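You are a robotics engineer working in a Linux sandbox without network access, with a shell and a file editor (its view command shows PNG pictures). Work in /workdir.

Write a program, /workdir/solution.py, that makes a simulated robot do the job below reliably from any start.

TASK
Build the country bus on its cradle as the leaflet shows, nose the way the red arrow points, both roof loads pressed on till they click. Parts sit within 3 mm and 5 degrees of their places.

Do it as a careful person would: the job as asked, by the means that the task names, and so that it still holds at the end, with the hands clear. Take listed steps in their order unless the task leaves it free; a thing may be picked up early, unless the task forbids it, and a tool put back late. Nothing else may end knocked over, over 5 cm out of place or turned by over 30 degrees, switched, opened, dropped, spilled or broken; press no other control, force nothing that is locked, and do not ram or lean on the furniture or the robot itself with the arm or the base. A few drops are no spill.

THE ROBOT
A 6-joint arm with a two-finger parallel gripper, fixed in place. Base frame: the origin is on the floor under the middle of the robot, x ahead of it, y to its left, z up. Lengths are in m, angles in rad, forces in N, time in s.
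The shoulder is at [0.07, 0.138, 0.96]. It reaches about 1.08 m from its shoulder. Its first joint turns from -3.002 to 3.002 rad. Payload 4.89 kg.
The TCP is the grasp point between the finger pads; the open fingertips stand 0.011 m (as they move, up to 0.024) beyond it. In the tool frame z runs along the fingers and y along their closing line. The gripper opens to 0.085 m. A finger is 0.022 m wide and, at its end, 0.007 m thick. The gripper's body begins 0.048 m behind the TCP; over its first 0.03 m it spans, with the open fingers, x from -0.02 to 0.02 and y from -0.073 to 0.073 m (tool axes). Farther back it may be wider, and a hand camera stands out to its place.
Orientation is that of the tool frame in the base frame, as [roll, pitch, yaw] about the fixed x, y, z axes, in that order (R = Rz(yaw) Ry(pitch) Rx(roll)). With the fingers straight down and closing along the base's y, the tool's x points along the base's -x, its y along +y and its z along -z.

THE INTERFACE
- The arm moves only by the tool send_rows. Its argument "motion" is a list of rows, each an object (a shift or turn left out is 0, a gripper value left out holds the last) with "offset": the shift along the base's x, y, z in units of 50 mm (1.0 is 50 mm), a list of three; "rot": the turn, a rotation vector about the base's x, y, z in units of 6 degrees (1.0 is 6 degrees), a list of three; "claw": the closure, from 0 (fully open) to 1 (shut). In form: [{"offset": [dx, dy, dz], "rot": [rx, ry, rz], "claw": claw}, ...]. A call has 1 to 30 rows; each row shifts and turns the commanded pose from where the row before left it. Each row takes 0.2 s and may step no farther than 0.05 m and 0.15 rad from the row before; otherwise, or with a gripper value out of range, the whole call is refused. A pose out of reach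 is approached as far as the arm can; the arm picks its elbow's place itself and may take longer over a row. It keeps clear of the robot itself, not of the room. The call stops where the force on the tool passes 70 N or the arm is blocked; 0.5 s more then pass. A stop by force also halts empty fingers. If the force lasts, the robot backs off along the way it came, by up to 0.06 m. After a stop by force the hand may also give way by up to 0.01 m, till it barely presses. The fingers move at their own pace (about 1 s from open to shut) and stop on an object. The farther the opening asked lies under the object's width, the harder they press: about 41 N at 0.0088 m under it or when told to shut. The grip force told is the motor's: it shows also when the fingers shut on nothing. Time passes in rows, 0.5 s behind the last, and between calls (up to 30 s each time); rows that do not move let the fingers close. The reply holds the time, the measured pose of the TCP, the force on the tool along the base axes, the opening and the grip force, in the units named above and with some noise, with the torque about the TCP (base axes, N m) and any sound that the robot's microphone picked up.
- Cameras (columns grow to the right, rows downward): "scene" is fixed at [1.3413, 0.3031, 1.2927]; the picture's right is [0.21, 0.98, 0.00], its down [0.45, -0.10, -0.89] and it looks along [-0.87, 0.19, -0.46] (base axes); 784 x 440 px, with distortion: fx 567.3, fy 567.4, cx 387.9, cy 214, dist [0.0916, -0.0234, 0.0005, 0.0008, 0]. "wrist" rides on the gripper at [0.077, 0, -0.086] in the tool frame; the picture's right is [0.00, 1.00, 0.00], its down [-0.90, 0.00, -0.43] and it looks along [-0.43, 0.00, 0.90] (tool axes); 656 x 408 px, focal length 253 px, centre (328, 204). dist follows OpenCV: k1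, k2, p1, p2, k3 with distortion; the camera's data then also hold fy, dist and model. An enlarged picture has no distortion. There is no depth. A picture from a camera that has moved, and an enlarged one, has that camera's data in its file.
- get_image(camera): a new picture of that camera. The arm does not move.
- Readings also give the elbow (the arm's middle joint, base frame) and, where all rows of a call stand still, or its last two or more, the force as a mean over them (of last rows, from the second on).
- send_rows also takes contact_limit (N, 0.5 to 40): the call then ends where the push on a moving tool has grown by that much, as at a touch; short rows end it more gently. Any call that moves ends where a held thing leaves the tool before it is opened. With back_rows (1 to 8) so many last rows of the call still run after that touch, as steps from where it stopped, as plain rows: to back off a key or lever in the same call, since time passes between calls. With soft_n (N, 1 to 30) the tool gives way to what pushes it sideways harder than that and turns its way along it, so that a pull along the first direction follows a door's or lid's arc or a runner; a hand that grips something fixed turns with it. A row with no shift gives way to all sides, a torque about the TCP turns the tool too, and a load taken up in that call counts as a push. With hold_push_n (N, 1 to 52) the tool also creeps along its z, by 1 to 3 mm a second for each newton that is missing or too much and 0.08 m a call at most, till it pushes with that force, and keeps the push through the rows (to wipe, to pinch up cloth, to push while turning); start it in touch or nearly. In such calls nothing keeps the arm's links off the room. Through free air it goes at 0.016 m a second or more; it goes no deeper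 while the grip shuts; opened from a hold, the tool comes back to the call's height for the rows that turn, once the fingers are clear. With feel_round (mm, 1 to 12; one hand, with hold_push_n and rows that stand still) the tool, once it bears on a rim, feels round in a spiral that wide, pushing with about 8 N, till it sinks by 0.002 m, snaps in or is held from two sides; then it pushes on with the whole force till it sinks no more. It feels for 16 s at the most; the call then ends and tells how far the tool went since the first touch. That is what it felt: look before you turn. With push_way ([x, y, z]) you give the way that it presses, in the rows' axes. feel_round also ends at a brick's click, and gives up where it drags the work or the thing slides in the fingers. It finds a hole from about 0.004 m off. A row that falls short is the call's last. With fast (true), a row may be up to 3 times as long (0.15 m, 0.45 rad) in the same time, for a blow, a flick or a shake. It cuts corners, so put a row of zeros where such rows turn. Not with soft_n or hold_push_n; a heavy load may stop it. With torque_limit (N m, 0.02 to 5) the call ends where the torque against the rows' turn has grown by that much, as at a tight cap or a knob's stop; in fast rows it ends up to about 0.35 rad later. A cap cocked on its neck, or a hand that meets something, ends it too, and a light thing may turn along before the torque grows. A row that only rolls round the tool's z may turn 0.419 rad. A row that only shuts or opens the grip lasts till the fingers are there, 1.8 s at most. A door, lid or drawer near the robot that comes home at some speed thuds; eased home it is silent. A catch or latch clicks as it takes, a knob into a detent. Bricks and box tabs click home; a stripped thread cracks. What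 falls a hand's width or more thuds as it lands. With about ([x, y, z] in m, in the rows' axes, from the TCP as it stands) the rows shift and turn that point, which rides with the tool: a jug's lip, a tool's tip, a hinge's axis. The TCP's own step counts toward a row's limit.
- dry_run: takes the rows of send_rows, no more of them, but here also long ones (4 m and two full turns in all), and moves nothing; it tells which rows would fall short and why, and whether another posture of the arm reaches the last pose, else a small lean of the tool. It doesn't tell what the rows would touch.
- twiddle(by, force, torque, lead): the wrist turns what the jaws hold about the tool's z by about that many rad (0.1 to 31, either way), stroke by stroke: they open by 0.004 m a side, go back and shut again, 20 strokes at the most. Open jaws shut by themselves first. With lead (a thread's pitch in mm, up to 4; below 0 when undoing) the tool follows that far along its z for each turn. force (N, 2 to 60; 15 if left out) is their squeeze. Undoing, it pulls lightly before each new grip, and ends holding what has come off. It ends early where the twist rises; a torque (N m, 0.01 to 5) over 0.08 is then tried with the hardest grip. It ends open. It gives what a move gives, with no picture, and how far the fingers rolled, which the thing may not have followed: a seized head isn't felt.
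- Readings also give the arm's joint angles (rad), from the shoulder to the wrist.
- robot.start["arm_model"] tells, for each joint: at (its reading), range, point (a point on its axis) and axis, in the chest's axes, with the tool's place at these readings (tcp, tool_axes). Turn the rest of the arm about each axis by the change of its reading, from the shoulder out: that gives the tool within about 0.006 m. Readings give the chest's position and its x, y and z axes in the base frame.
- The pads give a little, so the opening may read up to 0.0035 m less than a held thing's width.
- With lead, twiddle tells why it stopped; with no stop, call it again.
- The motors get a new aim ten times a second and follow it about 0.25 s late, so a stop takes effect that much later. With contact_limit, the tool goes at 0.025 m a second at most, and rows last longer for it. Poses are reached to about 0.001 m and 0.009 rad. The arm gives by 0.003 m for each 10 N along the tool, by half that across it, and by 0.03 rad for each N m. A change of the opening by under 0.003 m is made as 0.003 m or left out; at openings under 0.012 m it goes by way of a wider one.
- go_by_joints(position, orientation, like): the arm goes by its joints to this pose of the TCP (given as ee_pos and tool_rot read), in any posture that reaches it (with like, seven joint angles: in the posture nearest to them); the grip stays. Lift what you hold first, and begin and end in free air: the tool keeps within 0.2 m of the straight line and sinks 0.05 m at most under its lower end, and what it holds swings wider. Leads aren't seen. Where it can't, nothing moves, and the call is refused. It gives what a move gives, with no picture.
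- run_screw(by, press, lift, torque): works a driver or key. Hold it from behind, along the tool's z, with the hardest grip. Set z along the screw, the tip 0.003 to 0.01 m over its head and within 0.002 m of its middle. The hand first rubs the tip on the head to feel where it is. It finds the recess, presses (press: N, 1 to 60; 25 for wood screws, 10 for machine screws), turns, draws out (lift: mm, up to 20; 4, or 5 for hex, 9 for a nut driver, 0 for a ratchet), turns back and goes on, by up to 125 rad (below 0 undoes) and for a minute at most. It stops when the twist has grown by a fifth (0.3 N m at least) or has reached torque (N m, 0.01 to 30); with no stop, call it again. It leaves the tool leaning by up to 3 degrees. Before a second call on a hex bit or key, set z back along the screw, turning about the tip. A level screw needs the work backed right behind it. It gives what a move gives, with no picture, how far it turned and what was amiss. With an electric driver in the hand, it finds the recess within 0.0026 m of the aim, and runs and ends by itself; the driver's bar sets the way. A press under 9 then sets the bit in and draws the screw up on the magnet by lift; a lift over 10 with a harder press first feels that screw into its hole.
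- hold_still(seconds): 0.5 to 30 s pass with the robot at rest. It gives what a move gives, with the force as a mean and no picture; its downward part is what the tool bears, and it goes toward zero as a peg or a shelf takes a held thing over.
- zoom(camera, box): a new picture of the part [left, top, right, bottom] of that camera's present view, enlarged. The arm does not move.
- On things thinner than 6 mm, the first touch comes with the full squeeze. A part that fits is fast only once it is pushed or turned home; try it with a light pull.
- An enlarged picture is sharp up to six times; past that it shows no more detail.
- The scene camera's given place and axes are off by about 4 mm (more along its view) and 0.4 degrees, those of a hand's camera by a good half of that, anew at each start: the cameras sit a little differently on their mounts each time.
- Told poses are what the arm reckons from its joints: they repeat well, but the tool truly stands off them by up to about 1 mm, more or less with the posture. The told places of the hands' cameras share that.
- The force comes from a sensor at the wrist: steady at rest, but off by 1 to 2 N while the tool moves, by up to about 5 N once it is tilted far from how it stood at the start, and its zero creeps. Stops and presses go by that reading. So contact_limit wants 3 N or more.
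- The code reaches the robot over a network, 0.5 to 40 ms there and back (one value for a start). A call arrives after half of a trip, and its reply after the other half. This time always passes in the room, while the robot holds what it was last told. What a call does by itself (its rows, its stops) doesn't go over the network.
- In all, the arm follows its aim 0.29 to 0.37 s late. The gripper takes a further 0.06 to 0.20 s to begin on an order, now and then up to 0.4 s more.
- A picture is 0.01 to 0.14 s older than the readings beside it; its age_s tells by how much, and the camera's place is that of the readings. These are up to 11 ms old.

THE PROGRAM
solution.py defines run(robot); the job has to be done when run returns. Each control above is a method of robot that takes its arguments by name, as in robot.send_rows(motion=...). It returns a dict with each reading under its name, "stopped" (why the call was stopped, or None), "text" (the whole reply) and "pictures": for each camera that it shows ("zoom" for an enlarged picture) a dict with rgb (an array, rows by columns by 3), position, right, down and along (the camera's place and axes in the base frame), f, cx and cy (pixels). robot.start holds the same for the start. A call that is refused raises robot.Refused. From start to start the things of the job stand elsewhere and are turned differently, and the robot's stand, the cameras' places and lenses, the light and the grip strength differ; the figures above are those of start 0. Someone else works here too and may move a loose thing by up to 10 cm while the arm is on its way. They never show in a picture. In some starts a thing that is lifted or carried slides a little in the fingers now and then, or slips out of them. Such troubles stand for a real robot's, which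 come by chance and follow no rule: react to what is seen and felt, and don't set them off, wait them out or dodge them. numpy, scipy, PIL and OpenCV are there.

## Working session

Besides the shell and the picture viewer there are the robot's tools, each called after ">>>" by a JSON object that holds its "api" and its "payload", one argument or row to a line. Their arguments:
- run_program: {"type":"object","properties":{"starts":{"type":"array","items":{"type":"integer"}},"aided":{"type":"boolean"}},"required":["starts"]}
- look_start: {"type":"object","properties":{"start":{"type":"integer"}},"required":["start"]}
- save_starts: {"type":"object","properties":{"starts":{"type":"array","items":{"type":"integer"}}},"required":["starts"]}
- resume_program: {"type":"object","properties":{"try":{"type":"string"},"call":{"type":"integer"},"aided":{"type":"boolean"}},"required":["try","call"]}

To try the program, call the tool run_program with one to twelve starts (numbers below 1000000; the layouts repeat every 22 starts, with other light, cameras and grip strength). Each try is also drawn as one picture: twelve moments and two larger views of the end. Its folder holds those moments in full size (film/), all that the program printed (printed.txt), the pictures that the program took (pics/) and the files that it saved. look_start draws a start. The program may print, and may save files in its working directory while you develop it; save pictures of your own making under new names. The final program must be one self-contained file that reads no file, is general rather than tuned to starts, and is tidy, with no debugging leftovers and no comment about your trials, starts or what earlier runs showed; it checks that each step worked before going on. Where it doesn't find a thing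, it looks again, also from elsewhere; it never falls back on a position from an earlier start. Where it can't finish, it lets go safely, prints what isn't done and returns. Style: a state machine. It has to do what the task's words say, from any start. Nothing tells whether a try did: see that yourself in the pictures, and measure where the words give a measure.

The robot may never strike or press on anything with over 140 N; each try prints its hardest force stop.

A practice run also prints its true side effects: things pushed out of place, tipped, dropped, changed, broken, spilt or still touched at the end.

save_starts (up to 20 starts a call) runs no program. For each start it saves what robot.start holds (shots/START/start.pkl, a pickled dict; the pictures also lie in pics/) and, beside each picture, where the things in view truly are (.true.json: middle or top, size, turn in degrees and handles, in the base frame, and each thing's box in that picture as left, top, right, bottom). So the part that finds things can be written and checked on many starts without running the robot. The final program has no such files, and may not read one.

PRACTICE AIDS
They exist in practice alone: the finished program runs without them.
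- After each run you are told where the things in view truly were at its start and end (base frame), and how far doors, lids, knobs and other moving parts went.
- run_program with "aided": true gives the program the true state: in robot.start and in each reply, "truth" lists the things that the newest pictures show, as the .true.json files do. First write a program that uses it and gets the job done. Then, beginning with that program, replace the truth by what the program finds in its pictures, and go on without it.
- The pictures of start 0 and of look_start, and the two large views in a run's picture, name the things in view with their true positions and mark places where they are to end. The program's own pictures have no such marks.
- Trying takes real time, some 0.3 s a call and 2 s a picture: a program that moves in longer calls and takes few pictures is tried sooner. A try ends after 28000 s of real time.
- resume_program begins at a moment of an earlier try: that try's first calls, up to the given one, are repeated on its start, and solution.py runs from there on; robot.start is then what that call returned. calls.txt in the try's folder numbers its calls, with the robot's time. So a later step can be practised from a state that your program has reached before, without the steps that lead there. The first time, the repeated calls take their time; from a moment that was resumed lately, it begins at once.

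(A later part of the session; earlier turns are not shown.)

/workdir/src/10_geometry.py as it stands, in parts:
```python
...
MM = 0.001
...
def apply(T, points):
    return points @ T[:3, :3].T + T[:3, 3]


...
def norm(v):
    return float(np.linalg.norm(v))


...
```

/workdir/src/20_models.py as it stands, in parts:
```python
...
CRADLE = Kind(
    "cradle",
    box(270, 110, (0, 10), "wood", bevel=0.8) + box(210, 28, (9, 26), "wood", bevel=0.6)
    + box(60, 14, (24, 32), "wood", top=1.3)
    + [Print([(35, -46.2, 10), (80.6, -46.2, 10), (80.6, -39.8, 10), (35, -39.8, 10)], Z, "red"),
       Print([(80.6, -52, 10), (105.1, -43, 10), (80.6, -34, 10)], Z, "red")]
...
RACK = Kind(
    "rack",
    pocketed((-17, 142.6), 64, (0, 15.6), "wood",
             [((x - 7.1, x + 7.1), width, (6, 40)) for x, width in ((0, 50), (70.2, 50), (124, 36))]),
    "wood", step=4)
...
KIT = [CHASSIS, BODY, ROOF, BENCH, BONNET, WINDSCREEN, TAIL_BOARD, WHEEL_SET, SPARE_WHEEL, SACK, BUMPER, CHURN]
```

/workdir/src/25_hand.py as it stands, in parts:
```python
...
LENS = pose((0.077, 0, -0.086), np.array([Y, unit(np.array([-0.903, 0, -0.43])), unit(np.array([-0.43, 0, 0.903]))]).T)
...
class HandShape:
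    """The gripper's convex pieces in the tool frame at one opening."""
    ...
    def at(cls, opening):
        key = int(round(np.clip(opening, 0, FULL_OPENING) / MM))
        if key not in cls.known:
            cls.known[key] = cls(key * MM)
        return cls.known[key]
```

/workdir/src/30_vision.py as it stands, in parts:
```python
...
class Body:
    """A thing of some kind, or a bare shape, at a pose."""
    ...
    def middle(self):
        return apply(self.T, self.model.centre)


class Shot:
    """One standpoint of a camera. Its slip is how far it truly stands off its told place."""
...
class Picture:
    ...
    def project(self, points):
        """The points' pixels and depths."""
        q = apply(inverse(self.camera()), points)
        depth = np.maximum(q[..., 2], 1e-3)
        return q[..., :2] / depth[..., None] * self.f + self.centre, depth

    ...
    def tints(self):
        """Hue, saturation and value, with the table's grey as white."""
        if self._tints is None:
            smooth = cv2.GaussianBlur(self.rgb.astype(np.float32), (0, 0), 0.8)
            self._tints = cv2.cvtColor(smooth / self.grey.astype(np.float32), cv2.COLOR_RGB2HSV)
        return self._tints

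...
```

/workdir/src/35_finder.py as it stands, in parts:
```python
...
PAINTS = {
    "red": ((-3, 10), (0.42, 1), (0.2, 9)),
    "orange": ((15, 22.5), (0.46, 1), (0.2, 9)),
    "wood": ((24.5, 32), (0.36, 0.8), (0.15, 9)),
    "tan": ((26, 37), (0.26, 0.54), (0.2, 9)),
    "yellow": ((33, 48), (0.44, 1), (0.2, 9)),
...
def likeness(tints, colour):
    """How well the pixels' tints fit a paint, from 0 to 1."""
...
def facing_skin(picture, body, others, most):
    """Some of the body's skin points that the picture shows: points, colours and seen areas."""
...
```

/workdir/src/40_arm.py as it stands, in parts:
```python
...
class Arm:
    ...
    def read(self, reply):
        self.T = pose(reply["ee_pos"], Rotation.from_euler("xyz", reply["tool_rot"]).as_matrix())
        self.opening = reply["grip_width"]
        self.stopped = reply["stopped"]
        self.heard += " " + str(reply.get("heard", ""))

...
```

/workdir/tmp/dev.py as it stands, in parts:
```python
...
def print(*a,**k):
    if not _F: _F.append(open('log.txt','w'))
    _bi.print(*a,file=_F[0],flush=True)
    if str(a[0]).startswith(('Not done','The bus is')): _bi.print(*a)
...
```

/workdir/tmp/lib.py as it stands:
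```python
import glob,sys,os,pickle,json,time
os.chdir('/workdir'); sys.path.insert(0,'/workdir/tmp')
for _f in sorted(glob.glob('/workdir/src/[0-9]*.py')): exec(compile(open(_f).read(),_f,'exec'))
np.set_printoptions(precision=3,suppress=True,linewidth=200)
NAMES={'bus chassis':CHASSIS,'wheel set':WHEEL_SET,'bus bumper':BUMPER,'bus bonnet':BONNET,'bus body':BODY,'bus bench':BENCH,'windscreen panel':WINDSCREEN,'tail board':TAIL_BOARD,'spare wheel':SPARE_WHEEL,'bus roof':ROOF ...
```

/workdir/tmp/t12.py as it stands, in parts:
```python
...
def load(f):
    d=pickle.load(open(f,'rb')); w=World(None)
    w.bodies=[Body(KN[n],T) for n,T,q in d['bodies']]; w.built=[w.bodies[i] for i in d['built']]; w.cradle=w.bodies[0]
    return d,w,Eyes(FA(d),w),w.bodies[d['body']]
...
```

```bash
cd /workdir; cat > tmp/t17.py <<'E'
exec(open('/workdir/tmp/lib.py').read())
KN={k.name:k for k in KIT+[CRADLE,RACK]}
def index(run):
    fs=sorted(glob.glob(run+'/pics/*_wrist.json'),key=lambda f:int(os.path.basename(f).split('_')[0]))
    return fs,np.array([json.load(open(f))['position'] for f in fs])
def rd(f,shot): return Picture(dict(json.load(open(f)),rgb=cv2.imread(f[:-4]+'png')[:,:,::-1]),shot)
if __name__=='__main__':
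  out=[]
  for run in sorted(glob.glob('runs/01[5-9]_start*')):
    fs,P=index(run); last=None
    for f in sorted(glob.glob(run+'/snap/*_plan.pkl')):
        d=pickle.load(open(f,'rb')); k=np.argmin(np.linalg.norm(P-apply(d['T'],LENS[:3,3]),axis=1))
        if norm(P[k]-apply(d['T'],LENS[:3,3]))>6*MM or k==last: continue
        last=k; pic=rd(fs[k],Shot(d['mount'],[Body(HandShape.at(d['opening']),d['T'])]))
        B=[Body(KN[n],T) for n,T,q in d['bodies']]
        for i,b in enumerate(B):
            if i!=d['body'] and (i not in d['built'] or norm(b.middle()-P[k])>0.3): continue
            pts,cols,ar=facing_skin(pic,b,B,500)
            if not len(pts): continue
            px=pic.project(pts)[0].astype(int); t=pic.tints()[px[:,1],px[:,0]]; raw=pic.rgb[px[:,1],px[:,0]].max(1)
            for c in set(cols)-{'any'}:
                if (cols==c).sum()>25: out.append((run[-3:],f[-13:-9],b.kind.name,c,i==d['body'],t[cols==c],raw[cols==c],pic.grey))
  pickle.dump(out,open('tmp/tints.pkl','wb'))
E
python tmp/t17.py; cat > tmp/t18.py <<'E'
exec(open('/workdir/tmp/lib.py').read())
out=pickle.load(open('tmp/tints.pkl','rb'))
for c in ['red','orange','wood','tan','yellow','green','blue','cream','silver','black']:
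    S=[o for o in out if o[3]==c]; t=np.vstack([o[5] for o in S]); raw=np.concatenate([o[6] for o in S]); L=np.array([likeness(o[5],c).mean() for o in S])
    print(c,len(S),PAINTS.get(c),'like p2/p10/med',np.percentile(L,[2,10,50]).round(2))
    if c in('silver','black'): continue
    h=(t[:,0]+60)%360-60
    for lo,hi in ((0,70),(70,130),(130,180),(180,215),(215,256)):
        m=(raw>=lo)&(raw<hi)&(t[:,1]>0.12)
        if m.sum()>150: print('    raw',lo,m.sum(),'h',np.percentile(h[m],[7,50,93]).round(1),'s',np.percentile(t[m,1],[7,50,93]).round(2))
print(sorted([(round(float(likeness(o[5],o[3]).mean()),2),*o[:4]) for o in out if o[4] and o[3] not in('silver',)])[:14])
E
python tmp/t18.py
```

```text
red 66 ((-3, 10), (0.42, 1), (0.2, 9)) like p2/p10/med [0.5  0.62 0.88]
    raw 0 3296 h [ 1.9  5.4 18.3] s [0.5 0.8 0.9]
    raw 70 6986 h [ 2.7  4.7 14.4] s [0.49 0.71 0.8 ]
    raw 130 6188 h [2.8 4.1 6.7] s [0.34 0.59 0.69]
    raw 180 1049 h [3.5 4.4 7. ] s [0.28 0.54 0.65]
orange 62 ((15, 22.5), (0.46, 1), (0.2, 9)) like p2/p10/med [0.2  0.66 0.89]
    raw 0 3901 h [-0.3 16.8 20.1] s [0.31 0.69 0.88]
    raw 70 7834 h [16.  18.2 19.5] s [0.44 0.69 0.83]
    raw 130 5107 h [17.5 19.4 22.7] s [0.4  0.61 0.71]
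    raw 180 1429 h [19.2 21.6 24.6] s [0.44 0.57 0.66]
    raw 215 178 h [20.7 23.6 27.3] s [0.42 0.52 0.59]
wood 150 ((24.5, 32), (0.36, 0.8), (0.15, 9)) like p2/p10/med [0.6  0.83 0.92]
    raw 0 4125 h [20.2 26.6 28.9] s [0.39 0.63 0.78]
    raw 70 7750 h [25.2 27.  28.5] s [0.35 0.53 0.6 ]
    raw 130 4009 h [26.2 27.9 30.2] s [0.38 0.47 0.52]
    raw 180 534 h [28.  30.6 33.1] s [0.38 0.42 0.46]
tan 5 ((26, 37), (0.26, 0.54), (0.2, 9)) like p2/p10/med [0.81 0.81 0.82]
    raw 0 341 h [30.4 36.2 54.1] s [0.18 0.33 0.49]
    raw 70 1031 h [27.7 29.9 31.7] s [0.23 0.4  0.48]
    raw 130 487 h [28.5 31.  33.4] s [0.18 0.36 0.43]
yellow 200 ((33, 48), (0.44, 1), (0.2, 9)) like p2/p10/med [0.64 0.75 0.99]
    raw 0 1915 h [20.4 35.  40.3] s [0.41 0.72 0.85]
    raw 70 5243 h [32.1 37.1 40.7] s [0.47 0.62 0.71]
    raw 130 3916 h [35.6 39.9 42.8] s [0.45 0.57 0.64]
    raw 180 792 h [39.6 44.  48. ] s [0.42 0.47 0.57]
    raw 215 376 h [43.1 45.7 47.4] s [0.35 0.41 0.51]
green 18 ((70, 150), (0.2, 0.7), (0.12, 9)) like p2/p10/med [0.   0.01 0.81]
    raw 0 2651 h [ 58.3 109.9 124.7] s [0.16 0.31 0.48]
    raw 70 1690 h [103.4 118.9 124.8] s [0.17 0.28 0.33]
blue 55 ((214, 232), (0.28, 1), (0.12, 9)) like p2/p10/med [0.18 0.59 0.87]
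    raw 0 6154 h [ 29.9 224.6 233.4] s [0.26 0.57 0.84]
    raw 70 5766 h [221.2 223.1 227.2] s [0.24 0.44 0.58]
    raw 130 1626 h [220.9 222.7 224.9] s [0.25 0.39 0.49]
cream 6 ((28, 50), (0.09, 0.32), (0.6, 9)) like p2/p10/med [0.64 0.66 0.75]
    raw 0 163 h [33.5 36.9 40.3] s [0.21 0.26 0.31]
    raw 70 224 h [31.3 35.2 40.8] s [0.19 0.24 0.3 ]
    raw 130 170 h [32.4 35.6 39.8] s [0.15 0.2  0.27]
    raw 180 364 h [35.6 39.1 42.1] s [0.12 0.16 0.22]
silver 108 (None, (-1, 0.13), (0.4, 9)) like p2/p10/med [0.27 0.42 0.75]
black 260 None like p2/p10/med [0.22 0.39 0.81]
[(0.0, '104', '0482', 'sack', np.str_('green')), (0.0, '107', '0412', 'sack', np.str_('green')), (0.02, '103', '0790', 'sack', np.str_('green')), (0.08, '106', '0464', 'sack', np.str_('green')), (0.33, '100', '0264', 'bonnet', np.str_('black')), (0.34, '100', '0279', 'bonnet', np.str_('black')), (0.39, '108', '0339', 'bonnet', np.str_('black')), (0.42, '111', '0565', 'tail board', np.str_('wood')), (0.44, '108', '0315', 'bonnet', np.str_('red')), (0.49, '103', '0665', 'tail board', np.str_('wood')), (0.5, '111', '0671', 'roof', np.str_('red')), (0.51, '104', '0462', 'roof', np.str_('red')), (0.54, '109', '0365', 'tail board', np.str_('green')), (0.56, '101', '0198', 'chassis', np.str_('wood'))]
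```

```bash
cd /workdir; cat > tmp/t19.py <<'E'
exec(open('/workdir/tmp/lib.py').read())
from scipy.optimize import minimize
out=pickle.load(open('tmp/tints.pkl','rb'))
for o in out:
    if o[2]=='sack' and o[3]=='green': print(o[:2],np.median(o[5],0),np.median(o[6]))
print('greys',np.percentile([o[7].mean() for o in out],[0,5,50,95,100]))
D={}
for c in ['red','orange','wood','yellow','blue','cream','tan','green']:
    S=[o for o in out if o[3]==c and o[2]!='sack' or o[3]==c=='tan']
    rgb=np.vstack([cv2.cvtColor(o[5][None],cv2.COLOR_HSV2RGB)[0]*o[7] for o in S]); g=np.vstack([np.tile(o[7],(len(o[5]),1)) for o in S]); D[c]=rgb,g
def hs(c,p):
    f=lambda v:v+p[0]*np.maximum(v-p[1]*255,0)**3/255**2
    rgb,g=D[c]; t=cv2.cvtColor((f(rgb)/f(g)).astype(np.float32)[None],cv2.COLOR_RGB2HSV)[0]; return (t[:,0]+60)%360-60,t[:,1],rgb.max(1)
bins=((40,90),(90,130),(130,160),(160,185),(185,210),(210,256))
def cost(p):
    e=0
    for c in ('orange','wood','yellow'):
        h,s,r=hs(c,p); m=[np.median(h[(r>=a)&(r<b)&(s>.3)]) for a,b in bins if ((r>=a)&(r<b)&(s>.3)).sum()>60]; e+=np.var(m)
    return e
r=minimize(cost,[3,.3],method='Nelder-Mead'); print(r.x,r.fun,cost([0,0]))
for c in D:
    h,s,raw=hs(c,r.x); print(c,PAINTS[c][:2])
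    for a,b in bins:
        m=(raw>=a)&(raw<b)&(s>.12)
        if m.sum()>60: print('    ',a,m.sum(),'h',np.percentile(h[m],[7,50,93]).round(1),'s',np.percentile(s[m],[7,50,93]).round(2))
E
python tmp/t19.py
```

```text
('103', '0790') [45.065  0.382  0.285] 31.0
('104', '0482') [38.038  0.279  0.359] 45.5
('106', '0464') [49.145  0.453  0.19 ] 20.5
('107', '0412') [45.173  0.35   0.305] 46.0
greys [102.667 112.    132.667 163.667 180.333]
[2.443 0.41 ] 1.817262887954712 19.086613
red ((-3, 10), (0.42, 1))
     40 5332 h [ 2.5  5.7 17.9] s [0.54 0.78 0.87]
     90 4634 h [ 2.8  4.2 12.9] s [0.45 0.69 0.75]
     130 3697 h [2.7 3.9 6.3] s [0.36 0.6  0.7 ]
     160 2848 h [2.3 3.5 5.8] s [0.36 0.61 0.69]
     185 556 h [2.7 3.3 4.5] s [0.34 0.56 0.67]
orange ((15, 22.5), (0.46, 1))
     40 6197 h [13.4 17.6 19.6] s [0.41 0.71 0.86]
     90 4753 h [16.4 18.3 19.6] s [0.43 0.68 0.8 ]
     130 3218 h [16.7 18.5 20.2] s [0.38 0.63 0.73]
     160 2317 h [16.6 18.7 21.1] s [0.48 0.61 0.68]
     185 907 h [16.  17.5 20.4] s [0.51 0.62 0.7 ]
     210 167 h [15.9 17.2 19.1] s [0.48 0.61 0.67]
wood ((24.5, 32), (0.36, 0.8))
     40 5547 h [24.6 27.  29. ] s [0.39 0.58 0.71]
     90 5619 h [25.3 27.  28.3] s [0.34 0.52 0.57]
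     130 2908 h [25.1 26.9 28.3] s [0.37 0.49 0.53]
     160 1025 h [24.  26.2 28.2] s [0.42 0.48 0.52]
     185 372 h [23.3 25.7 27.9] s [0.43 0.49 0.53]
yellow ((33, 48), (0.44, 1))
     40 3107 h [29.3 36.6 40.4] s [0.47 0.66 0.79]
     90 3810 h [32.7 37.3 40.7] s [0.46 0.6  0.69]
     130 2653 h [34.6 38.5 40.9] s [0.47 0.59 0.64]
     160 1313 h [34.7 38.2 42. ] s [0.45 0.56 0.63]
     185 447 h [35.6 39.7 43.7] s [0.48 0.53 0.61]
     210 370 h [37.6 39.5 41.1] s [0.51 0.55 0.63]
blue ((214, 232), (0.28, 1))
     40 5696 h [220.1 223.4 228.5] s [0.26 0.5  0.7 ]
     90 3781 h [221.4 222.9 226.6] s [0.25 0.44 0.52]
     130 1288 h [221.4 223.2 225.5] s [0.25 0.4  0.5 ]
     160 207 h [ 19.  223.3 226. ] s [0.29 0.39 0.59]
cream ((28, 50), (0.09, 0.32))
     40 265 h [32.9 36.2 40.9] s [0.19 0.26 0.31]
     90 112 h [31.1 34.9 39. ] s [0.17 0.23 0.27]
     130 91 h [29.3 33.2 36.5] s [0.19 0.23 0.29]
     160 185 h [30.9 34.5 39.9] s [0.15 0.21 0.28]
     185 546 h [33.  37.  48.3] s [0.13 0.18 0.27]
     210 354 h [34.2 36.4 38.7] s [0.17 0.22 0.24]
tan ((26, 37), (0.26, 0.54))
     40 518 h [28.8 31.3 41.4] s [0.21 0.36 0.49]
     90 769 h [27.3 29.6 31.1] s [0.23 0.4  0.47]
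     130 415 h [27.2 30.2 31.9] s [0.21 0.39 0.43]
     160 84 h [25.5 28.3 30.7] s [0.21 0.37 0.4 ]
green ((70, 150), (0.2, 0.7))
     40 2405 h [ 98.3 113.8 125.1] s [0.15 0.29 0.38]
     90 926 h [112.9 120.5 124.1] s [0.17 0.28 0.33]
     130 124 h [ 60.8 115.5 122.6] s [0.14 0.25 0.41]
```

```bash
cd /workdir && ls && wc -l src/*.py && cat build.sh && cat src/00* src/10_geometry.py 2>/dev/null
```

```text
__pycache__
build.sh
dev.py
pics
runs
shots
solution.py
src
start0
tmp
   318 src/10_geometry.py
   193 src/20_models.py
    39 src/25_hand.py
   267 src/30_vision.py
   260 src/35_finder.py
    28 src/37_stereo.py
   166 src/40_arm.py
   337 src/50_planner.py
   132 src/60_world.py
   273 src/70_eyes.py
   465 src/80_job.py
  2478 total
#!/bin/bash
# usage: build.sh [extra.py]  -> solution.py from src/*.py (+ an extra dev file)
cd /workdir
cat src/[0-9]*.py > solution.py
if [ -n "$1" ]; then printf '\n\n' >> solution.py; cat "$1" >> solution.py; fi
python3 -m py_compile solution.py && wc -l solution.py
"""Builds the toy country bus on its cradle.

Every part has a small solid model. The wrist camera finds the parts by matching these models
to its pictures, a planner picks grips that are clear and in reach at both ends of the carry,
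and each part is measured in the hand against its seat before it is pushed home by feel.
The job itself is the state machine in class Job at the end of the file.

Lengths are in m and poses are 4 x 4 matrices; only the models are written in mm.
"""
import contextlib
import copy
import itertools
from dataclasses import dataclass

import cv2
import numpy as np
from scipy import ndimage
from scipy.spatial import ConvexHull, cKDTree
from scipy.spatial.transform import Rotation

MM = 0.001
DEG = np.pi / 180
X, Y, Z = np.eye(3)


# ---------------------------------------------------------------- poses

def unit(v):
    return v / np.maximum(np.linalg.norm(v, axis=-1, keepdims=True), 1e-12)


def turn(rotvec):
    return cv2.Rodrigues(np.asarray(rotvec, float))[0]


def rotvec(R):
    return Rotation.from_matrix(R[:3, :3]).as_rotvec()


def pose(p=(0, 0, 0), R=None):
    T = np.eye(4)
    T[:3, 3] = p
    if R is not None:
        T[:3, :3] = R
    return T


def inverse(T):
    return pose(-T[:3, :3].T @ T[:3, 3], T[:3, :3].T)


def apply(T, points):
    return points @ T[:3, :3].T + T[:3, 3]


def shifted(T, shift):
    return pose(T[:3, 3] + shift, T[:3, :3])


def nudged(T, delta):
    """T moved by delta: a shift and a turn about its own origin, both in base axes."""
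    return pose(T[:3, 3] + delta[:3], turn(delta[3:]) @ T[:3, :3])


def difference(A, B):
    """The delta that takes pose B to pose A."""
    return np.r_[A[:3, 3] - B[:3, 3], rotvec(A[:3, :3] @ B[:3, :3].T)]


def align(a, b):
    """The smallest rotation that takes direction a to direction b."""
    axis = np.cross(a, b)
    if np.linalg.norm(axis) < 1e-9:
        axis = np.cross(a, X if abs(a[0]) < 0.9 else Y)
    return turn(unit(axis) * np.arccos(np.clip(np.dot(a, b), -1, 1)))


def norm(v):
    return float(np.linalg.norm(v))


# ---------------------------------------------------------------- solid models

class Solid:
    """A convex piece of a model, given by its corners (m)."""

    def __init__(self, corners, colour):
        self.corners, self.colour = np.asarray(corners, float), colour
        hull = ConvexHull(self.corners)
        _, first, face = np.unique(np.round(hull.equations, 6) + 0.0, axis=0,
                                   return_index=True, return_inverse=True)
        self.hull, self.face, self.planes = hull, face.ravel(), hull.equations[first]
        self.low, self.high = self.corners.min(0), self.corners.max(0)
        self.centre = (self.low + self.high) / 2
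        self.radius = np.linalg.norm(self.corners - self.centre, axis=1).max()

    def depth(self, points):
        """How far the points lie outside (negative: inside)."""
        return (points @ self.planes[:, :3].T + self.planes[:, 3]).max(1)

    def hides(self, eye, points):
        """Which of the points this piece hides from the eye."""
        start = self.planes[:, :3] @ eye + self.planes[:, 3] + 0.12 * MM
        rate = (points - eye) @ self.planes[:, :3].T
        rate[np.abs(rate) < 1e-12] = 1e-12
        t = -start / rate
        enter = np.where(rate < 0, t, 0).max(1)
        leave = np.where(rate > 0, t, 1).min(1)
        return enter < leave

    def edges(self):
        """Each edge as its two ends and the normals of the two faces that meet in it."""
        for i, neighbours in enumerate(self.hull.neighbors):
            for k, j in enumerate(neighbours):
                if i < j and self.face[i] != self.face[j]:
                    a, b = self.corners[np.delete(self.hull.simplices[i], k)]
                    yield a, b, self.planes[self.face[i], :3], self.planes[self.face[j], :3]

    def skin(self, step):
        """Points spread over the faces, with their normals."""
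        for plane in self.planes:
            normal = plane[:3]
            u = unit(np.cross(normal, X if abs(normal[0]) < 0.7 else Y))
            axes = np.array([u, np.cross(normal, u)])
            flat = self.corners[np.abs(self.corners @ normal + plane[3]) < 1e-6] @ axes.T
            if np.ptp(flat, axis=0).prod() < step * step / 2:
                continue
            grid = np.array(list(itertools.product(*map(spread, flat.min(0), flat.max(0), [step] * 2))))
            points = grid @ axes - plane[3] * normal
            points = points[self.depth(points) < 1e-6]
            yield points, np.tile(normal, (len(points), 1))


def spread(low, high, step):
    """The middles of equal cells of about that step between low and high."""
    n = max(1, int(round((high - low) / step)))
    return low + (np.arange(n) + 0.5) * (high - low) / n


def spans(*sizes):
    """Each size as (low, high); a single number stands for a span that is centred on zero."""
    return [(-s / 2, s / 2) if np.isscalar(s) else tuple(sorted(s)) for s in sizes]


def box(x, y, z, colour, top=0.0, foot=0.0, bevel=0.0):
    """A block in mm, chamfered round its top or foot, or with all its edges bevelled."""
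    bounds, corners = np.array(spans(x, y, z), float), []
    for corner in itertools.product(*bounds):
        inward = np.sign(bounds.mean(1) - corner)
        if bevel:
            corners += [corner + inward * bevel * (1 - axis) for axis in (X, Y, Z)]
        else:
            corners += [corner + inward * (foot if inward[2] > 0 else top) * axes for axes in (X + Y, Z)]
    return [Solid(np.unique(corners, axis=0) * MM, colour)]


def pocketed(x, y, z, colour, pockets):
    """A block with square pockets (each three spans) cut from it, as a list of plain blocks."""
    blocks = [spans(x, y, z)]
    for pocket in pockets:
        pocket, rest = spans(*pocket), []
        for block in blocks:
            if any(b[1] <= p[0] or b[0] >= p[1] for b, p in zip(block, pocket)):
                rest.append(block)
                continue
            for k in (2, 1, 0):
                (low, high), (start, end) = block[k], pocket[k]
                for span in ((low, start), (end, high)):
                    if span[1] > span[0]:
                        rest.append(block[:k] + [span] + block[k + 1:])
                block = block[:k] + [(max(low, start), min(high, end))] + block[k + 1:]
        blocks = rest
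    return [solid for block in blocks for solid in box(*block, colour)]


class Lathe:
    """A turned piece: its outline is a list of (height, radius) in mm along the axis.

    The bends in a rounded piece's outline do not show as edges.
    """

    def __init__(self, outline, colour, axis=Z, at=(0, 0, 0), rounded=False):
        self.outline, self.colour, self.rounded = np.array(outline, float) * MM, colour, rounded
        self.frame = pose(np.array(at, float) * MM, align(Z, axis))
        self.bands = [(a, b) for a, b in zip(self.outline, self.outline[1:]) if b[0] > a[0]]

    def ring(self, height, radius, count):
        angles = (np.arange(count) + 0.5) * 2 * np.pi / count
        out = np.c_[np.cos(angles), np.sin(angles), np.zeros(count)]
        return apply(self.frame, out * radius + Z * height), out @ self.frame[:3, :3].T

    def solids(self):
        return [Solid(np.vstack([self.ring(*a, 16)[0], self.ring(*b, 16)[0]]), self.colour)
                for a, b in self.bands]

    def rims(self, step):
        """Samples of the circular edges: points, tangents and the two faces' normals."""
        axis = self.frame[:3, 2]
        closed = np.vstack([[self.outline[0, 0], 0], self.outline, [self.outline[-1, 0], 0]])
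        slopes = unit(np.diff(closed, axis=0))
        for (height, radius), before, after in zip(self.outline, slopes, slopes[1:]):
            points, out = self.ring(height, radius, max(10, int(2 * np.pi * radius / step)))
            yield (points, np.cross(axis, out),
                   out * before[0] - axis * before[1], out * after[0] - axis * after[1])

    def limbs(self, eye, step):
        """Samples of the outline that the eye sees along the sides: points and tangents."""
        eye = apply(inverse(self.frame), eye)
        away, bearing = np.hypot(eye[0], eye[1]), np.arctan2(eye[1], eye[0])
        for (h0, r0), (h1, r1) in self.bands:
            slope = (r1 - r0) / (h1 - h0)
            cosine = (r0 + slope * (eye[2] - h0)) / max(away, 1e-9)
            if abs(cosine) >= 1:
                continue
            h = spread(h0, h1, step / np.hypot(1, slope))[:, None]
            for angle in bearing + np.arccos(cosine) * np.array([-1, 1]):
                out = np.array([np.cos(angle), np.sin(angle), 0])
                points = apply(self.frame, out * (r0 + slope * (h - h0)) + Z * h)
                yield points, np.tile(self.frame[:3, :3] @ unit(Z + slope * out), (len(h), 1))


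@dataclass
class Print:
    """A flat convex mark on a face: its corners in mm, the face's normal and its colour."""
    corners: list
    normal: np.ndarray
    colour: str


class Model:
    """A rigid shape with samples of its edges and of its surface."""

    def __init__(self, pieces, step=2.0):
        self.step = step * MM
        self.lathes = [p for p in pieces if isinstance(p, Lathe)]
        blocks = [p for p in pieces if isinstance(p, Solid)]
        prints = [p for p in pieces if isinstance(p, Print)]
        self.solids = blocks + [s for lathe in self.lathes for s in lathe.solids()]
        corners = np.vstack([s.corners for s in self.solids])
        self.corners = corners[ConvexHull(corners).vertices]
        self.centre = (corners.min(0) + corners.max(0)) / 2
        self.radius = np.linalg.norm(corners - self.centre, axis=1).max()
        self._sample_edges(blocks, prints)
        self._sample_skin(prints)

    def colour_at(self, points):
        colours = np.full(len(points), "", "U8")
        for solid in self.solids:
            colours[solid.depth(points) < 0] = solid.colour
        return colours

    def _line(self, a, b, *normals):
        points = a + spread(0, 1, self.step / norm(b - a))[:, None] * (b - a)
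        return [points] + [np.tile(v, (len(points), 1)) for v in (unit(b - a), *normals)]

    def _sample_edges(self, blocks, prints):
        rows, probe = [], 0.25 * MM
        for piece in blocks + self.lathes:
            if isinstance(piece, Lathe):
                lines = list(piece.rims(self.step))
            else:
                lines = [self._line(*e) for e in piece.edges() if norm(e[0] - e[1]) > self.step]
            p, tangent, a, b = (np.vstack(column) for column in zip(*lines))
            cosine = (a * b).sum(1, keepdims=True)
            over_a = self.colour_at(p + probe * (a - unit(b - a * cosine)))
            over_b = self.colour_at(p + probe * (b - unit(a - b * cosine)))
            open_corner = self.colour_at(p + probe * (a + b)) == ""
            flush = open_corner & ((over_a == piece.colour) | (over_b == piece.colour))
            keep = ((over_a == "") | (over_b == "")) & ~flush
            rows.append(np.c_[p, tangent, a, b, np.full(len(p), isinstance(piece, Lathe) and piece.rounded)][keep])
        for mark in prints:
            corners = np.array(mark.corners, float) * MM
            for a, b in zip(corners, np.roll(corners, 1, 0)):
                line = self._line(a, b, mark.normal, mark.normal)
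                rows.append(np.c_[np.hstack(line), np.zeros(len(line[0]))])
        self.edge_rows = np.vstack(rows)

    def _sample_skin(self, prints):
        rows = [(p, n, np.full(len(p), s.colour, "U8")) for s in self.solids for p, n in s.skin(1.5 * self.step)]
        points, normals, colours = (np.concatenate(column) for column in zip(*rows))
        for mark in prints:
            corners = np.array(mark.corners, float) * MM
            slab = Solid(np.vstack([corners - mark.normal * MM, corners + mark.normal * MM]), mark.colour)
            colours[slab.depth(points) < 0] = mark.colour
        bare = self.colour_at(points + normals * 0.2 * MM) == ""
        self.skin, self.skin_normals, self.skin_colours = points[bare], normals[bare], colours[bare]
        self.cloud = np.vstack([self.skin, self.edge_rows[::2, :3]])
        self.colours = sorted(set(self.skin_colours))
        self.area = len(self.skin) * (1.5 * self.step) ** 2

    def outline(self, eye):
        """The edge samples that face the eye: points, tangents and whether they are on the rim."""
        rows = self.edge_rows
        view = unit(eye - rows[:, :3])
        a, b = (view * rows[:, 6:9]).sum(1), (view * rows[:, 9:12]).sum(1)
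        rim = np.minimum(a, b) < 0.05
        keep = (np.maximum(a, b) > 0.05) & (rim | (rows[:, 12] == 0))
        points, tangents, rims = [rows[keep, :3]], [rows[keep, 3:6]], [rim[keep]]
        for lathe in self.lathes:
            for p, tangent in lathe.limbs(eye, self.step):
                points.append(p)
                tangents.append(tangent)
                rims.append(np.ones(len(p), bool))
        return np.vstack(points), np.vstack(tangents), np.concatenate(rims)


def hidden_by(solids, T, eye, points):
    """Which of the points the solids, standing at pose T, hide from the eye."""
    back = inverse(T)
    eye, points = apply(back, eye), apply(back, points)
    rays = unit(points - eye)
    hidden = np.zeros(len(points), bool)
    for solid in solids:
        to = solid.centre - eye
        near = np.flatnonzero((to @ to - (rays @ to) ** 2 < solid.radius ** 2) & ~hidden)
        if len(near):
            hidden[near] = solid.hides(eye, points[near])
    return hidden
```

```bash
cd /workdir && cat src/20_models.py src/25_hand.py
```

```text
# ---------------------------------------------------------------- the kit

def pair(make):
    """The pieces that make(side) gives for both sides."""
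    return [piece for side in (-1, 1) for piece in make(side)]


def patch(x, y, z, normal, colour):
    """A rectangular print; its span along the normal is a single place."""
    corners = [[x, b, c] for b, c in ((y[0], z[0]), (y[1], z[0]), (y[1], z[1]), (y[0], z[1]))] if normal[0] else \
              [[a, y, c] for a, c in ((x[0], z[0]), (x[1], z[0]), (x[1], z[1]), (x[0], z[1]))]
    return [Print(corners, normal, colour)]


def turns(axis, count, about=(0, 0, 0)):
    """The poses that split a full turn about the axis into equal steps."""
    about = np.array(about, float) * MM
    return [pose(about - R @ about, R) for R in (turn(axis * 2 * np.pi * k / count) for k in range(count))]


@dataclass
class Site:
    """Two faces that the fingers can take: their middle (mm), normal, distance (mm) and a cost."""
    at: tuple
    axis: np.ndarray
    width: float
    cost: float = 0.0
    curved: bool = False


class Kind:
    """A sort of thing: its shape, the colours that give it away, its symmetries and its grip sites.

    Where it looks much the same both ways round, telling gives the lines of sight that settle it.
    """

    def __init__(self, name, pieces, keys, twins=(np.eye(4),), sites=(), step=2.0, count=1, telling=()):
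        self.name, self.keys, self.sites, self.count, self.telling = name, keys.split(), sites, count, telling
        self.model, self.twins = Model(pieces, step), np.array(twins)
        self.rests = self._rests() if sites else [np.eye(4)]

    def _rests(self):
        """The poses in which it can lie on a table at height zero."""
        hull, weight = Solid(self.model.corners, ""), self.model.skin.mean(0)
        rests = []
        for plane in sorted(hull.planes, key=lambda plane: -np.abs(plane[:3]).max()):
            down = plane[:3]
            foot = weight - (weight @ down + plane[3]) * down
            around = foot + 1.5 * MM * np.array([T[:3, :2] @ [1, 0] for T in turns(Z, 8)]) @ align(Z, down).T
            known = any((self.twins[:, :3, :3] @ down @ -rest[2, :3]).max() > np.cos(14 * DEG) for rest in rests)
            if hull.depth(around).max() < 0.01 * MM and not known and norm(foot - weight) < 45 * MM:
                rests.append(pose(-Z * plane[3], align(down, -Z)))
        return rests

    def wobble(self, T):
        """A cost for leaving the thing at this pose on a table: high if it rolls or tips easily."""
        corners, weight = apply(T, self.model.corners), apply(T, self.model.skin.mean(0))
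        foot = corners[corners[:, 2] < corners[:, 2].min() + 0.3 * MM]
        sides = ConvexHull(foot[:, :2], qhull_options="QJ").equations
        tipping = -(sides[:, :2] @ weight[:2] + sides[:, 2]).max() / (weight[2] - foot[0, 2])
        return 4 * max(0.0, 1 - tipping / 0.3)

    def twin_near(self, T, other):
        """Of the poses that look the same as T, the one that is turned least from the other."""
        twins = T @ self.twins
        best = twins[np.argmax((twins[:, :3, :3] * other[:3, :3]).sum((1, 2)))]
        if len(twins) < ROUND:
            return best
        axis = best[:3, :3] @ unit(rotvec(self.twins[1]))
        return pose(best[:3, 3], turn(axis * (difference(other, best)[3:] @ axis)) @ best[:3, :3])


def round_twins(axis, flip=None):
    flips = [np.eye(4)] if flip is None else turns(flip, 2)
    return [F @ T for F in flips for T in turns(axis, ROUND)]


ROUND = 24

CRADLE = Kind(
    "cradle",
    box(270, 110, (0, 10), "wood", bevel=0.8) + box(210, 28, (9, 26), "wood", bevel=0.6)
    + box(60, 14, (24, 32), "wood", top=1.3)
    + [Print([(35, -46.2, 10), (80.6, -46.2, 10), (80.6, -39.8, 10), (35, -39.8, 10)], Z, "red"),
       Print([(80.6, -52, 10), (105.1, -43, 10), (80.6, -34, 10)], Z, "red")]
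    + [Lathe([(9, 3.2), (10.5, 3.2)], "silver", at=(x, y, 0)) for x in (-126, 126) for y in (-46, 46)],
    "wood", step=4)

RACK = Kind(
    "rack",
    pocketed((-17, 142.6), 64, (0, 15.6), "wood",
             [((x - 7.1, x + 7.1), width, (6, 40)) for x, width in ((0, 50), (70.2, 50), (124, 36))]),
    "wood", step=4)

CHASSIS = Kind(
    "chassis",
    box(230, 35, (0, 6.8), "black") + box((-115, -71.7), 35, (6.8, 30.8), "black", top=1.3)
    + box((-64.4, 81.5), 35, (6.8, 30.8), "black", top=1.3)
    + pocketed((88.9, 115), 35, (6.8, 30.8), "black", [((97, 120), 17.5, (11.5, 21))])
    + box((-56, -6), 16, (28, 36), "wood", top=1.3) + box((64.5, 79.5), 23, (28, 36), "wood", top=1.3),
    "black", step=3,
    sites=[Site((x, 0, 21), Y, 35, abs(x) / 40) for x in (-40, -20, 0, 20, 40)]
    + [Site((0, 0, 7), Y, 35, 1.5)] + [Site((x, y, 15.4), Z, 30.8, x / 40) for x in (10, 40) for y in (-9, 9)])

WHEEL_SET = Kind(
    "wheel set",
    [Lathe([(-19, 3), (19, 3)], "silver", Y)]
    + pair(lambda s: [Lathe([(19, 17.9), (21, 19.9), (27, 19.9), (29, 17.9)], "black", s * Y),
                      Lathe([(18.85, 10.1), (29.15, 10.1)], "yellow", s * Y)]),
    "black", round_twins(Y, X), count=2,
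    sites=[Site((0, 0, 0), Y, 58), Site((0, 24, 0), X, 39.8, 1.5, True)])

BUMPER = Kind(
    "bumper",
    box((0, 8.2), 56, (0, 14), "silver", bevel=1.0) + box((-17, 2), 14.2, (0, 7.8), "wood", bevel=0.6),
    "wood silver", step=1.5,
    sites=[Site((4.1, 0, 7), Y, 56), Site((4.1, 0, 7), Z, 14, 0.5), Site((4.1, 19.5, 7), X, 8.2, 1.0),
           Site((4.1, -19.5, 7), X, 8.2, 1.0), Site((-10, 0, 3.9), Y, 14.2, 1.0), Site((-10, 0, 3.9), Z, 7.8, 1.0)])

BONNET = Kind(
    "bonnet",
    box(54, 40, (0, 27.8), "red") + pair(lambda s: box((-24, 22), (20.5 * s, 29 * s), (0, 7.4), "yellow", bevel=1.9))
    + patch(27, (-9.4, 9.4), (2.2, 23), X, "black"),
    "red", telling=(X, -X),
    sites=[Site((0, 0, 19), Y, 40), Site((0, 0, 16), X, 54, 0.3), Site((0, 0, 14), Z, 27.8, 0.5)])

BODY = Kind(
    "body",
    box(178, 58, (0, 9.4), "blue")
    + pair(lambda s: [piece for a, b in ((11.5, 30.5), (53.5, 72.6), (85.4, 89))
                      for piece in box((a * s, b * s), 52, (9.4, 19.2), "blue", top=1.3)])
    + pair(lambda s: box(175, (23.6 * s, 27 * s), (9.4, 19.2), "blue", top=1.3)
           + box(178, (25.1 * s, 29 * s), (9.4, 30), "blue", bevel=0.5)
           + [mark for z in (2, 25.2) for mark in patch((-86, 86), 29 * s, (z, z + 2), s * Y, "any")]
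           + [Print([(34.4 * k + x, 29 * s, 14.5 + z) for x, z in ((-17, 0), (0, -8.9), (17, 0), (0, 8.9))], s * Y, "any")
              for k in range(-2, 3)]),
    "blue", turns(Z, 2), step=3,
    sites=[Site((x, 0, 19), Y, 58, x / 30) for x in (0, 15, 30, 45, 75)] + [Site((x, 0, 8), Y, 58, 1.5 + x / 30) for x in (0, 75)]
    + [Site((x, y, 17), X, width, cost) for x, width, cost in ((0, 61, 1.2), (71.25, 35.5, 2.0)) for y in (-5, 5)]
    + [Site((0, 27, 15), Z, 30, 2.0)])

BENCH = Kind(
    "bench",
    box(22, 46, (0, 18.4), "orange", bevel=0.6) + box((-11, -5.4), 46, (17, 42), "orange", bevel=0.6),
    "orange", count=3,
    sites=[Site((-8.2, 0, 31), X, 5.6, 0.2), Site((-8.2, 0, 32), Y, 46), Site((-2, 0, 12), Y, 46),
           Site((0, 0, 10), X, 22, 0.3), Site((-8.2, 0, 21), Z, 42, 1.0)])

PANEL_SITES = [Site((0, 0, 54), Y, 46), Site((0, 0, 56), X, 12, 0.1), Site((0, 0, 42), Y, 46, 0.3),
               Site((0, 0, 30), Y, 46, 0.6), Site((0, 0, 34), Z, 68, 1.0)]

WINDSCREEN = Kind(
    "windscreen",
    box(12, 46, (0, 68), "yellow", top=1.3, foot=0.8)
    + pair(lambda s: pair(lambda t: patch(6 * s, (1.3 * t, 19.4 * t), (34.2, 57.2), s * X, "any"))),
    "yellow", turns(Z, 2), sites=PANEL_SITES)

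TAIL_BOARD = Kind(
    "tail board",
    box(12, 46, (0, 68), "green", top=1.3, foot=0.8) + patch(-6, (-21, 21), (48.3, 60.3), -X, "any")
    + [Lathe([(5, 3.5), (22, 3.5), (23, 2.5)], "wood", -X, (0, 0, 28.1))],
    "green", sites=PANEL_SITES)

SPARE_WHEEL = Kind(
    "spare wheel",
    [Lathe([(-6, 15.9), (6, 15.9)], "black", X), Lathe([(-6.2, 9.1), (6.2, 9.1)], "yellow", X),
     Lathe([(-6.3, 4.1), (6.3, 4.1)], "any", X)],
    "black", round_twins(X, Z), step=1.5,
    sites=[Site((0, 0, 0), Y, 31.8, 0, True), Site((0, 0, 0), X, 12.4, 0.5)])

ROOF = Kind(
    "roof",
    box(188, 58, (0, 11.5), "cream") + box((82.3, 88), 47, (10.5, 25.5), "red", bevel=0.8)
    + pair(lambda s: box((-90, 70), (24 * s, 28 * s), (10.5, 17.4), "red", bevel=0.6))
    + [Lathe([(10.5, r), (20.4, r), (21.4, r - 0.9)], "wood", at=(x, 0, 0)) for x, r in ((-40, 4.9), (30, 2.9))],
    "cream", step=3,
    sites=[Site((x, 0, 7), Y, 58, abs(x) / 30) for x in (-75, -45, -30, -15, 0, 15, 30, 45, 75)]
    + [Site((0, y, 8.7), Z, 17.4, 2.0) for y in (-26, 26)])

SACK = Kind(
    "sack",
    [Lathe([(0, 15.7), (3, 17.9), (10, 18.3), (18, 18), (24, 14.1), (27.5, 11.2), (29, 6.3), (33.5, 9)], "tan", rounded=True),
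     Lathe([(8.5, 18.35), (12.5, 18.35)], "green")],
    "tan green", round_twins(Z), step=1.5, sites=[Site((0, 0, 12), Y, 36, 0, True), Site((0, 0, 16.8), Z, 33.5, 1.0)])

CHURN = Kind(
    "churn",
    [Lathe([(0, 13), (20, 13), (28.6, 6.9), (32, 6.9)], "silver", rounded=True), Lathe([(32, 10), (35, 10)], "silver")],
    "silver", round_twins(Z), step=1.5, sites=[Site((0, 0, 12), Y, 26, 0, True), Site((0, 0, 17.5), Z, 35, 1.0)])

KIT = [CHASSIS, BODY, ROOF, BENCH, BONNET, WINDSCREEN, TAIL_BOARD, WHEEL_SET, SPARE_WHEEL, SACK, BUMPER, CHURN]


# ---------------------------------------------------------------- the hand's shape

FULL_OPENING = 85 * MM
LENS = pose((0.077, 0, -0.086), np.array([Y, unit(np.array([-0.903, 0, -0.43])), unit(np.array([-0.43, 0, 0.903]))]).T)


def tip_reach(opening):
    """How far the fingertips stand beyond the TCP; they swing on 57 mm links."""
    return 24.2 * MM - 57 * MM + np.sqrt((57 * MM) ** 2 - (opening / 2 - 6 * MM) ** 2)


class HandShape:
    """The gripper's convex pieces in the tool frame at one opening."""
    known = {}

    def __init__(self, opening):
        w, e = opening / 2 / MM, tip_reach(opening) / MM
        sections = [(11, [(w, e), (w + 7, e), (w + 7, e - 38), (w, e - 38)]),
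                    (8, [(w + 7, e - 5), (w + 13, e - 6), (w + 15, e - 38), (w + 7, e - 38)]),
                    (14, [(w + 1, e - 38), (w + 16, e - 33), (w + 36, e - 43), (w + 39, e - 60), (w + 1, e - 60)]),
                    (20, [(w + 1, e - 40), (w + 20, e - 40), (w + 39, e - 56), (75, -75), (75, -105), (6, -105), (6, -80)])]
        sides = [[Solid(np.array([(x, side * y, z) for x in (-half, half) for y, z in section]) * MM, "black")
                  for side in (-1, 1)] for half, section in sections]
        self.solids = [s for pair in sides for s in pair] + box(40, 50, (-105, -48), "black")
        housing = (Lathe([(-185, 41), (-78, 41)], "black").solids()
                   + box((-54, -25), 40, (-135, -72), "black")
                   + box((25, 112), 42, (-130, -72), "black"))
        self.half = [s for s in self.solids + housing if s.high[1] > 0]
        self.corners = np.vstack([s.corners for s in self.solids + housing])
        self.centre, self.radius = np.array([0, 0, -0.05]), 0.11

    @classmethod
    def at(cls, opening):
        key = int(round(np.clip(opening, 0, FULL_OPENING) / MM))
        if key not in cls.known:
            cls.known[key] = cls(key * MM)
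        return cls.known[key]
```

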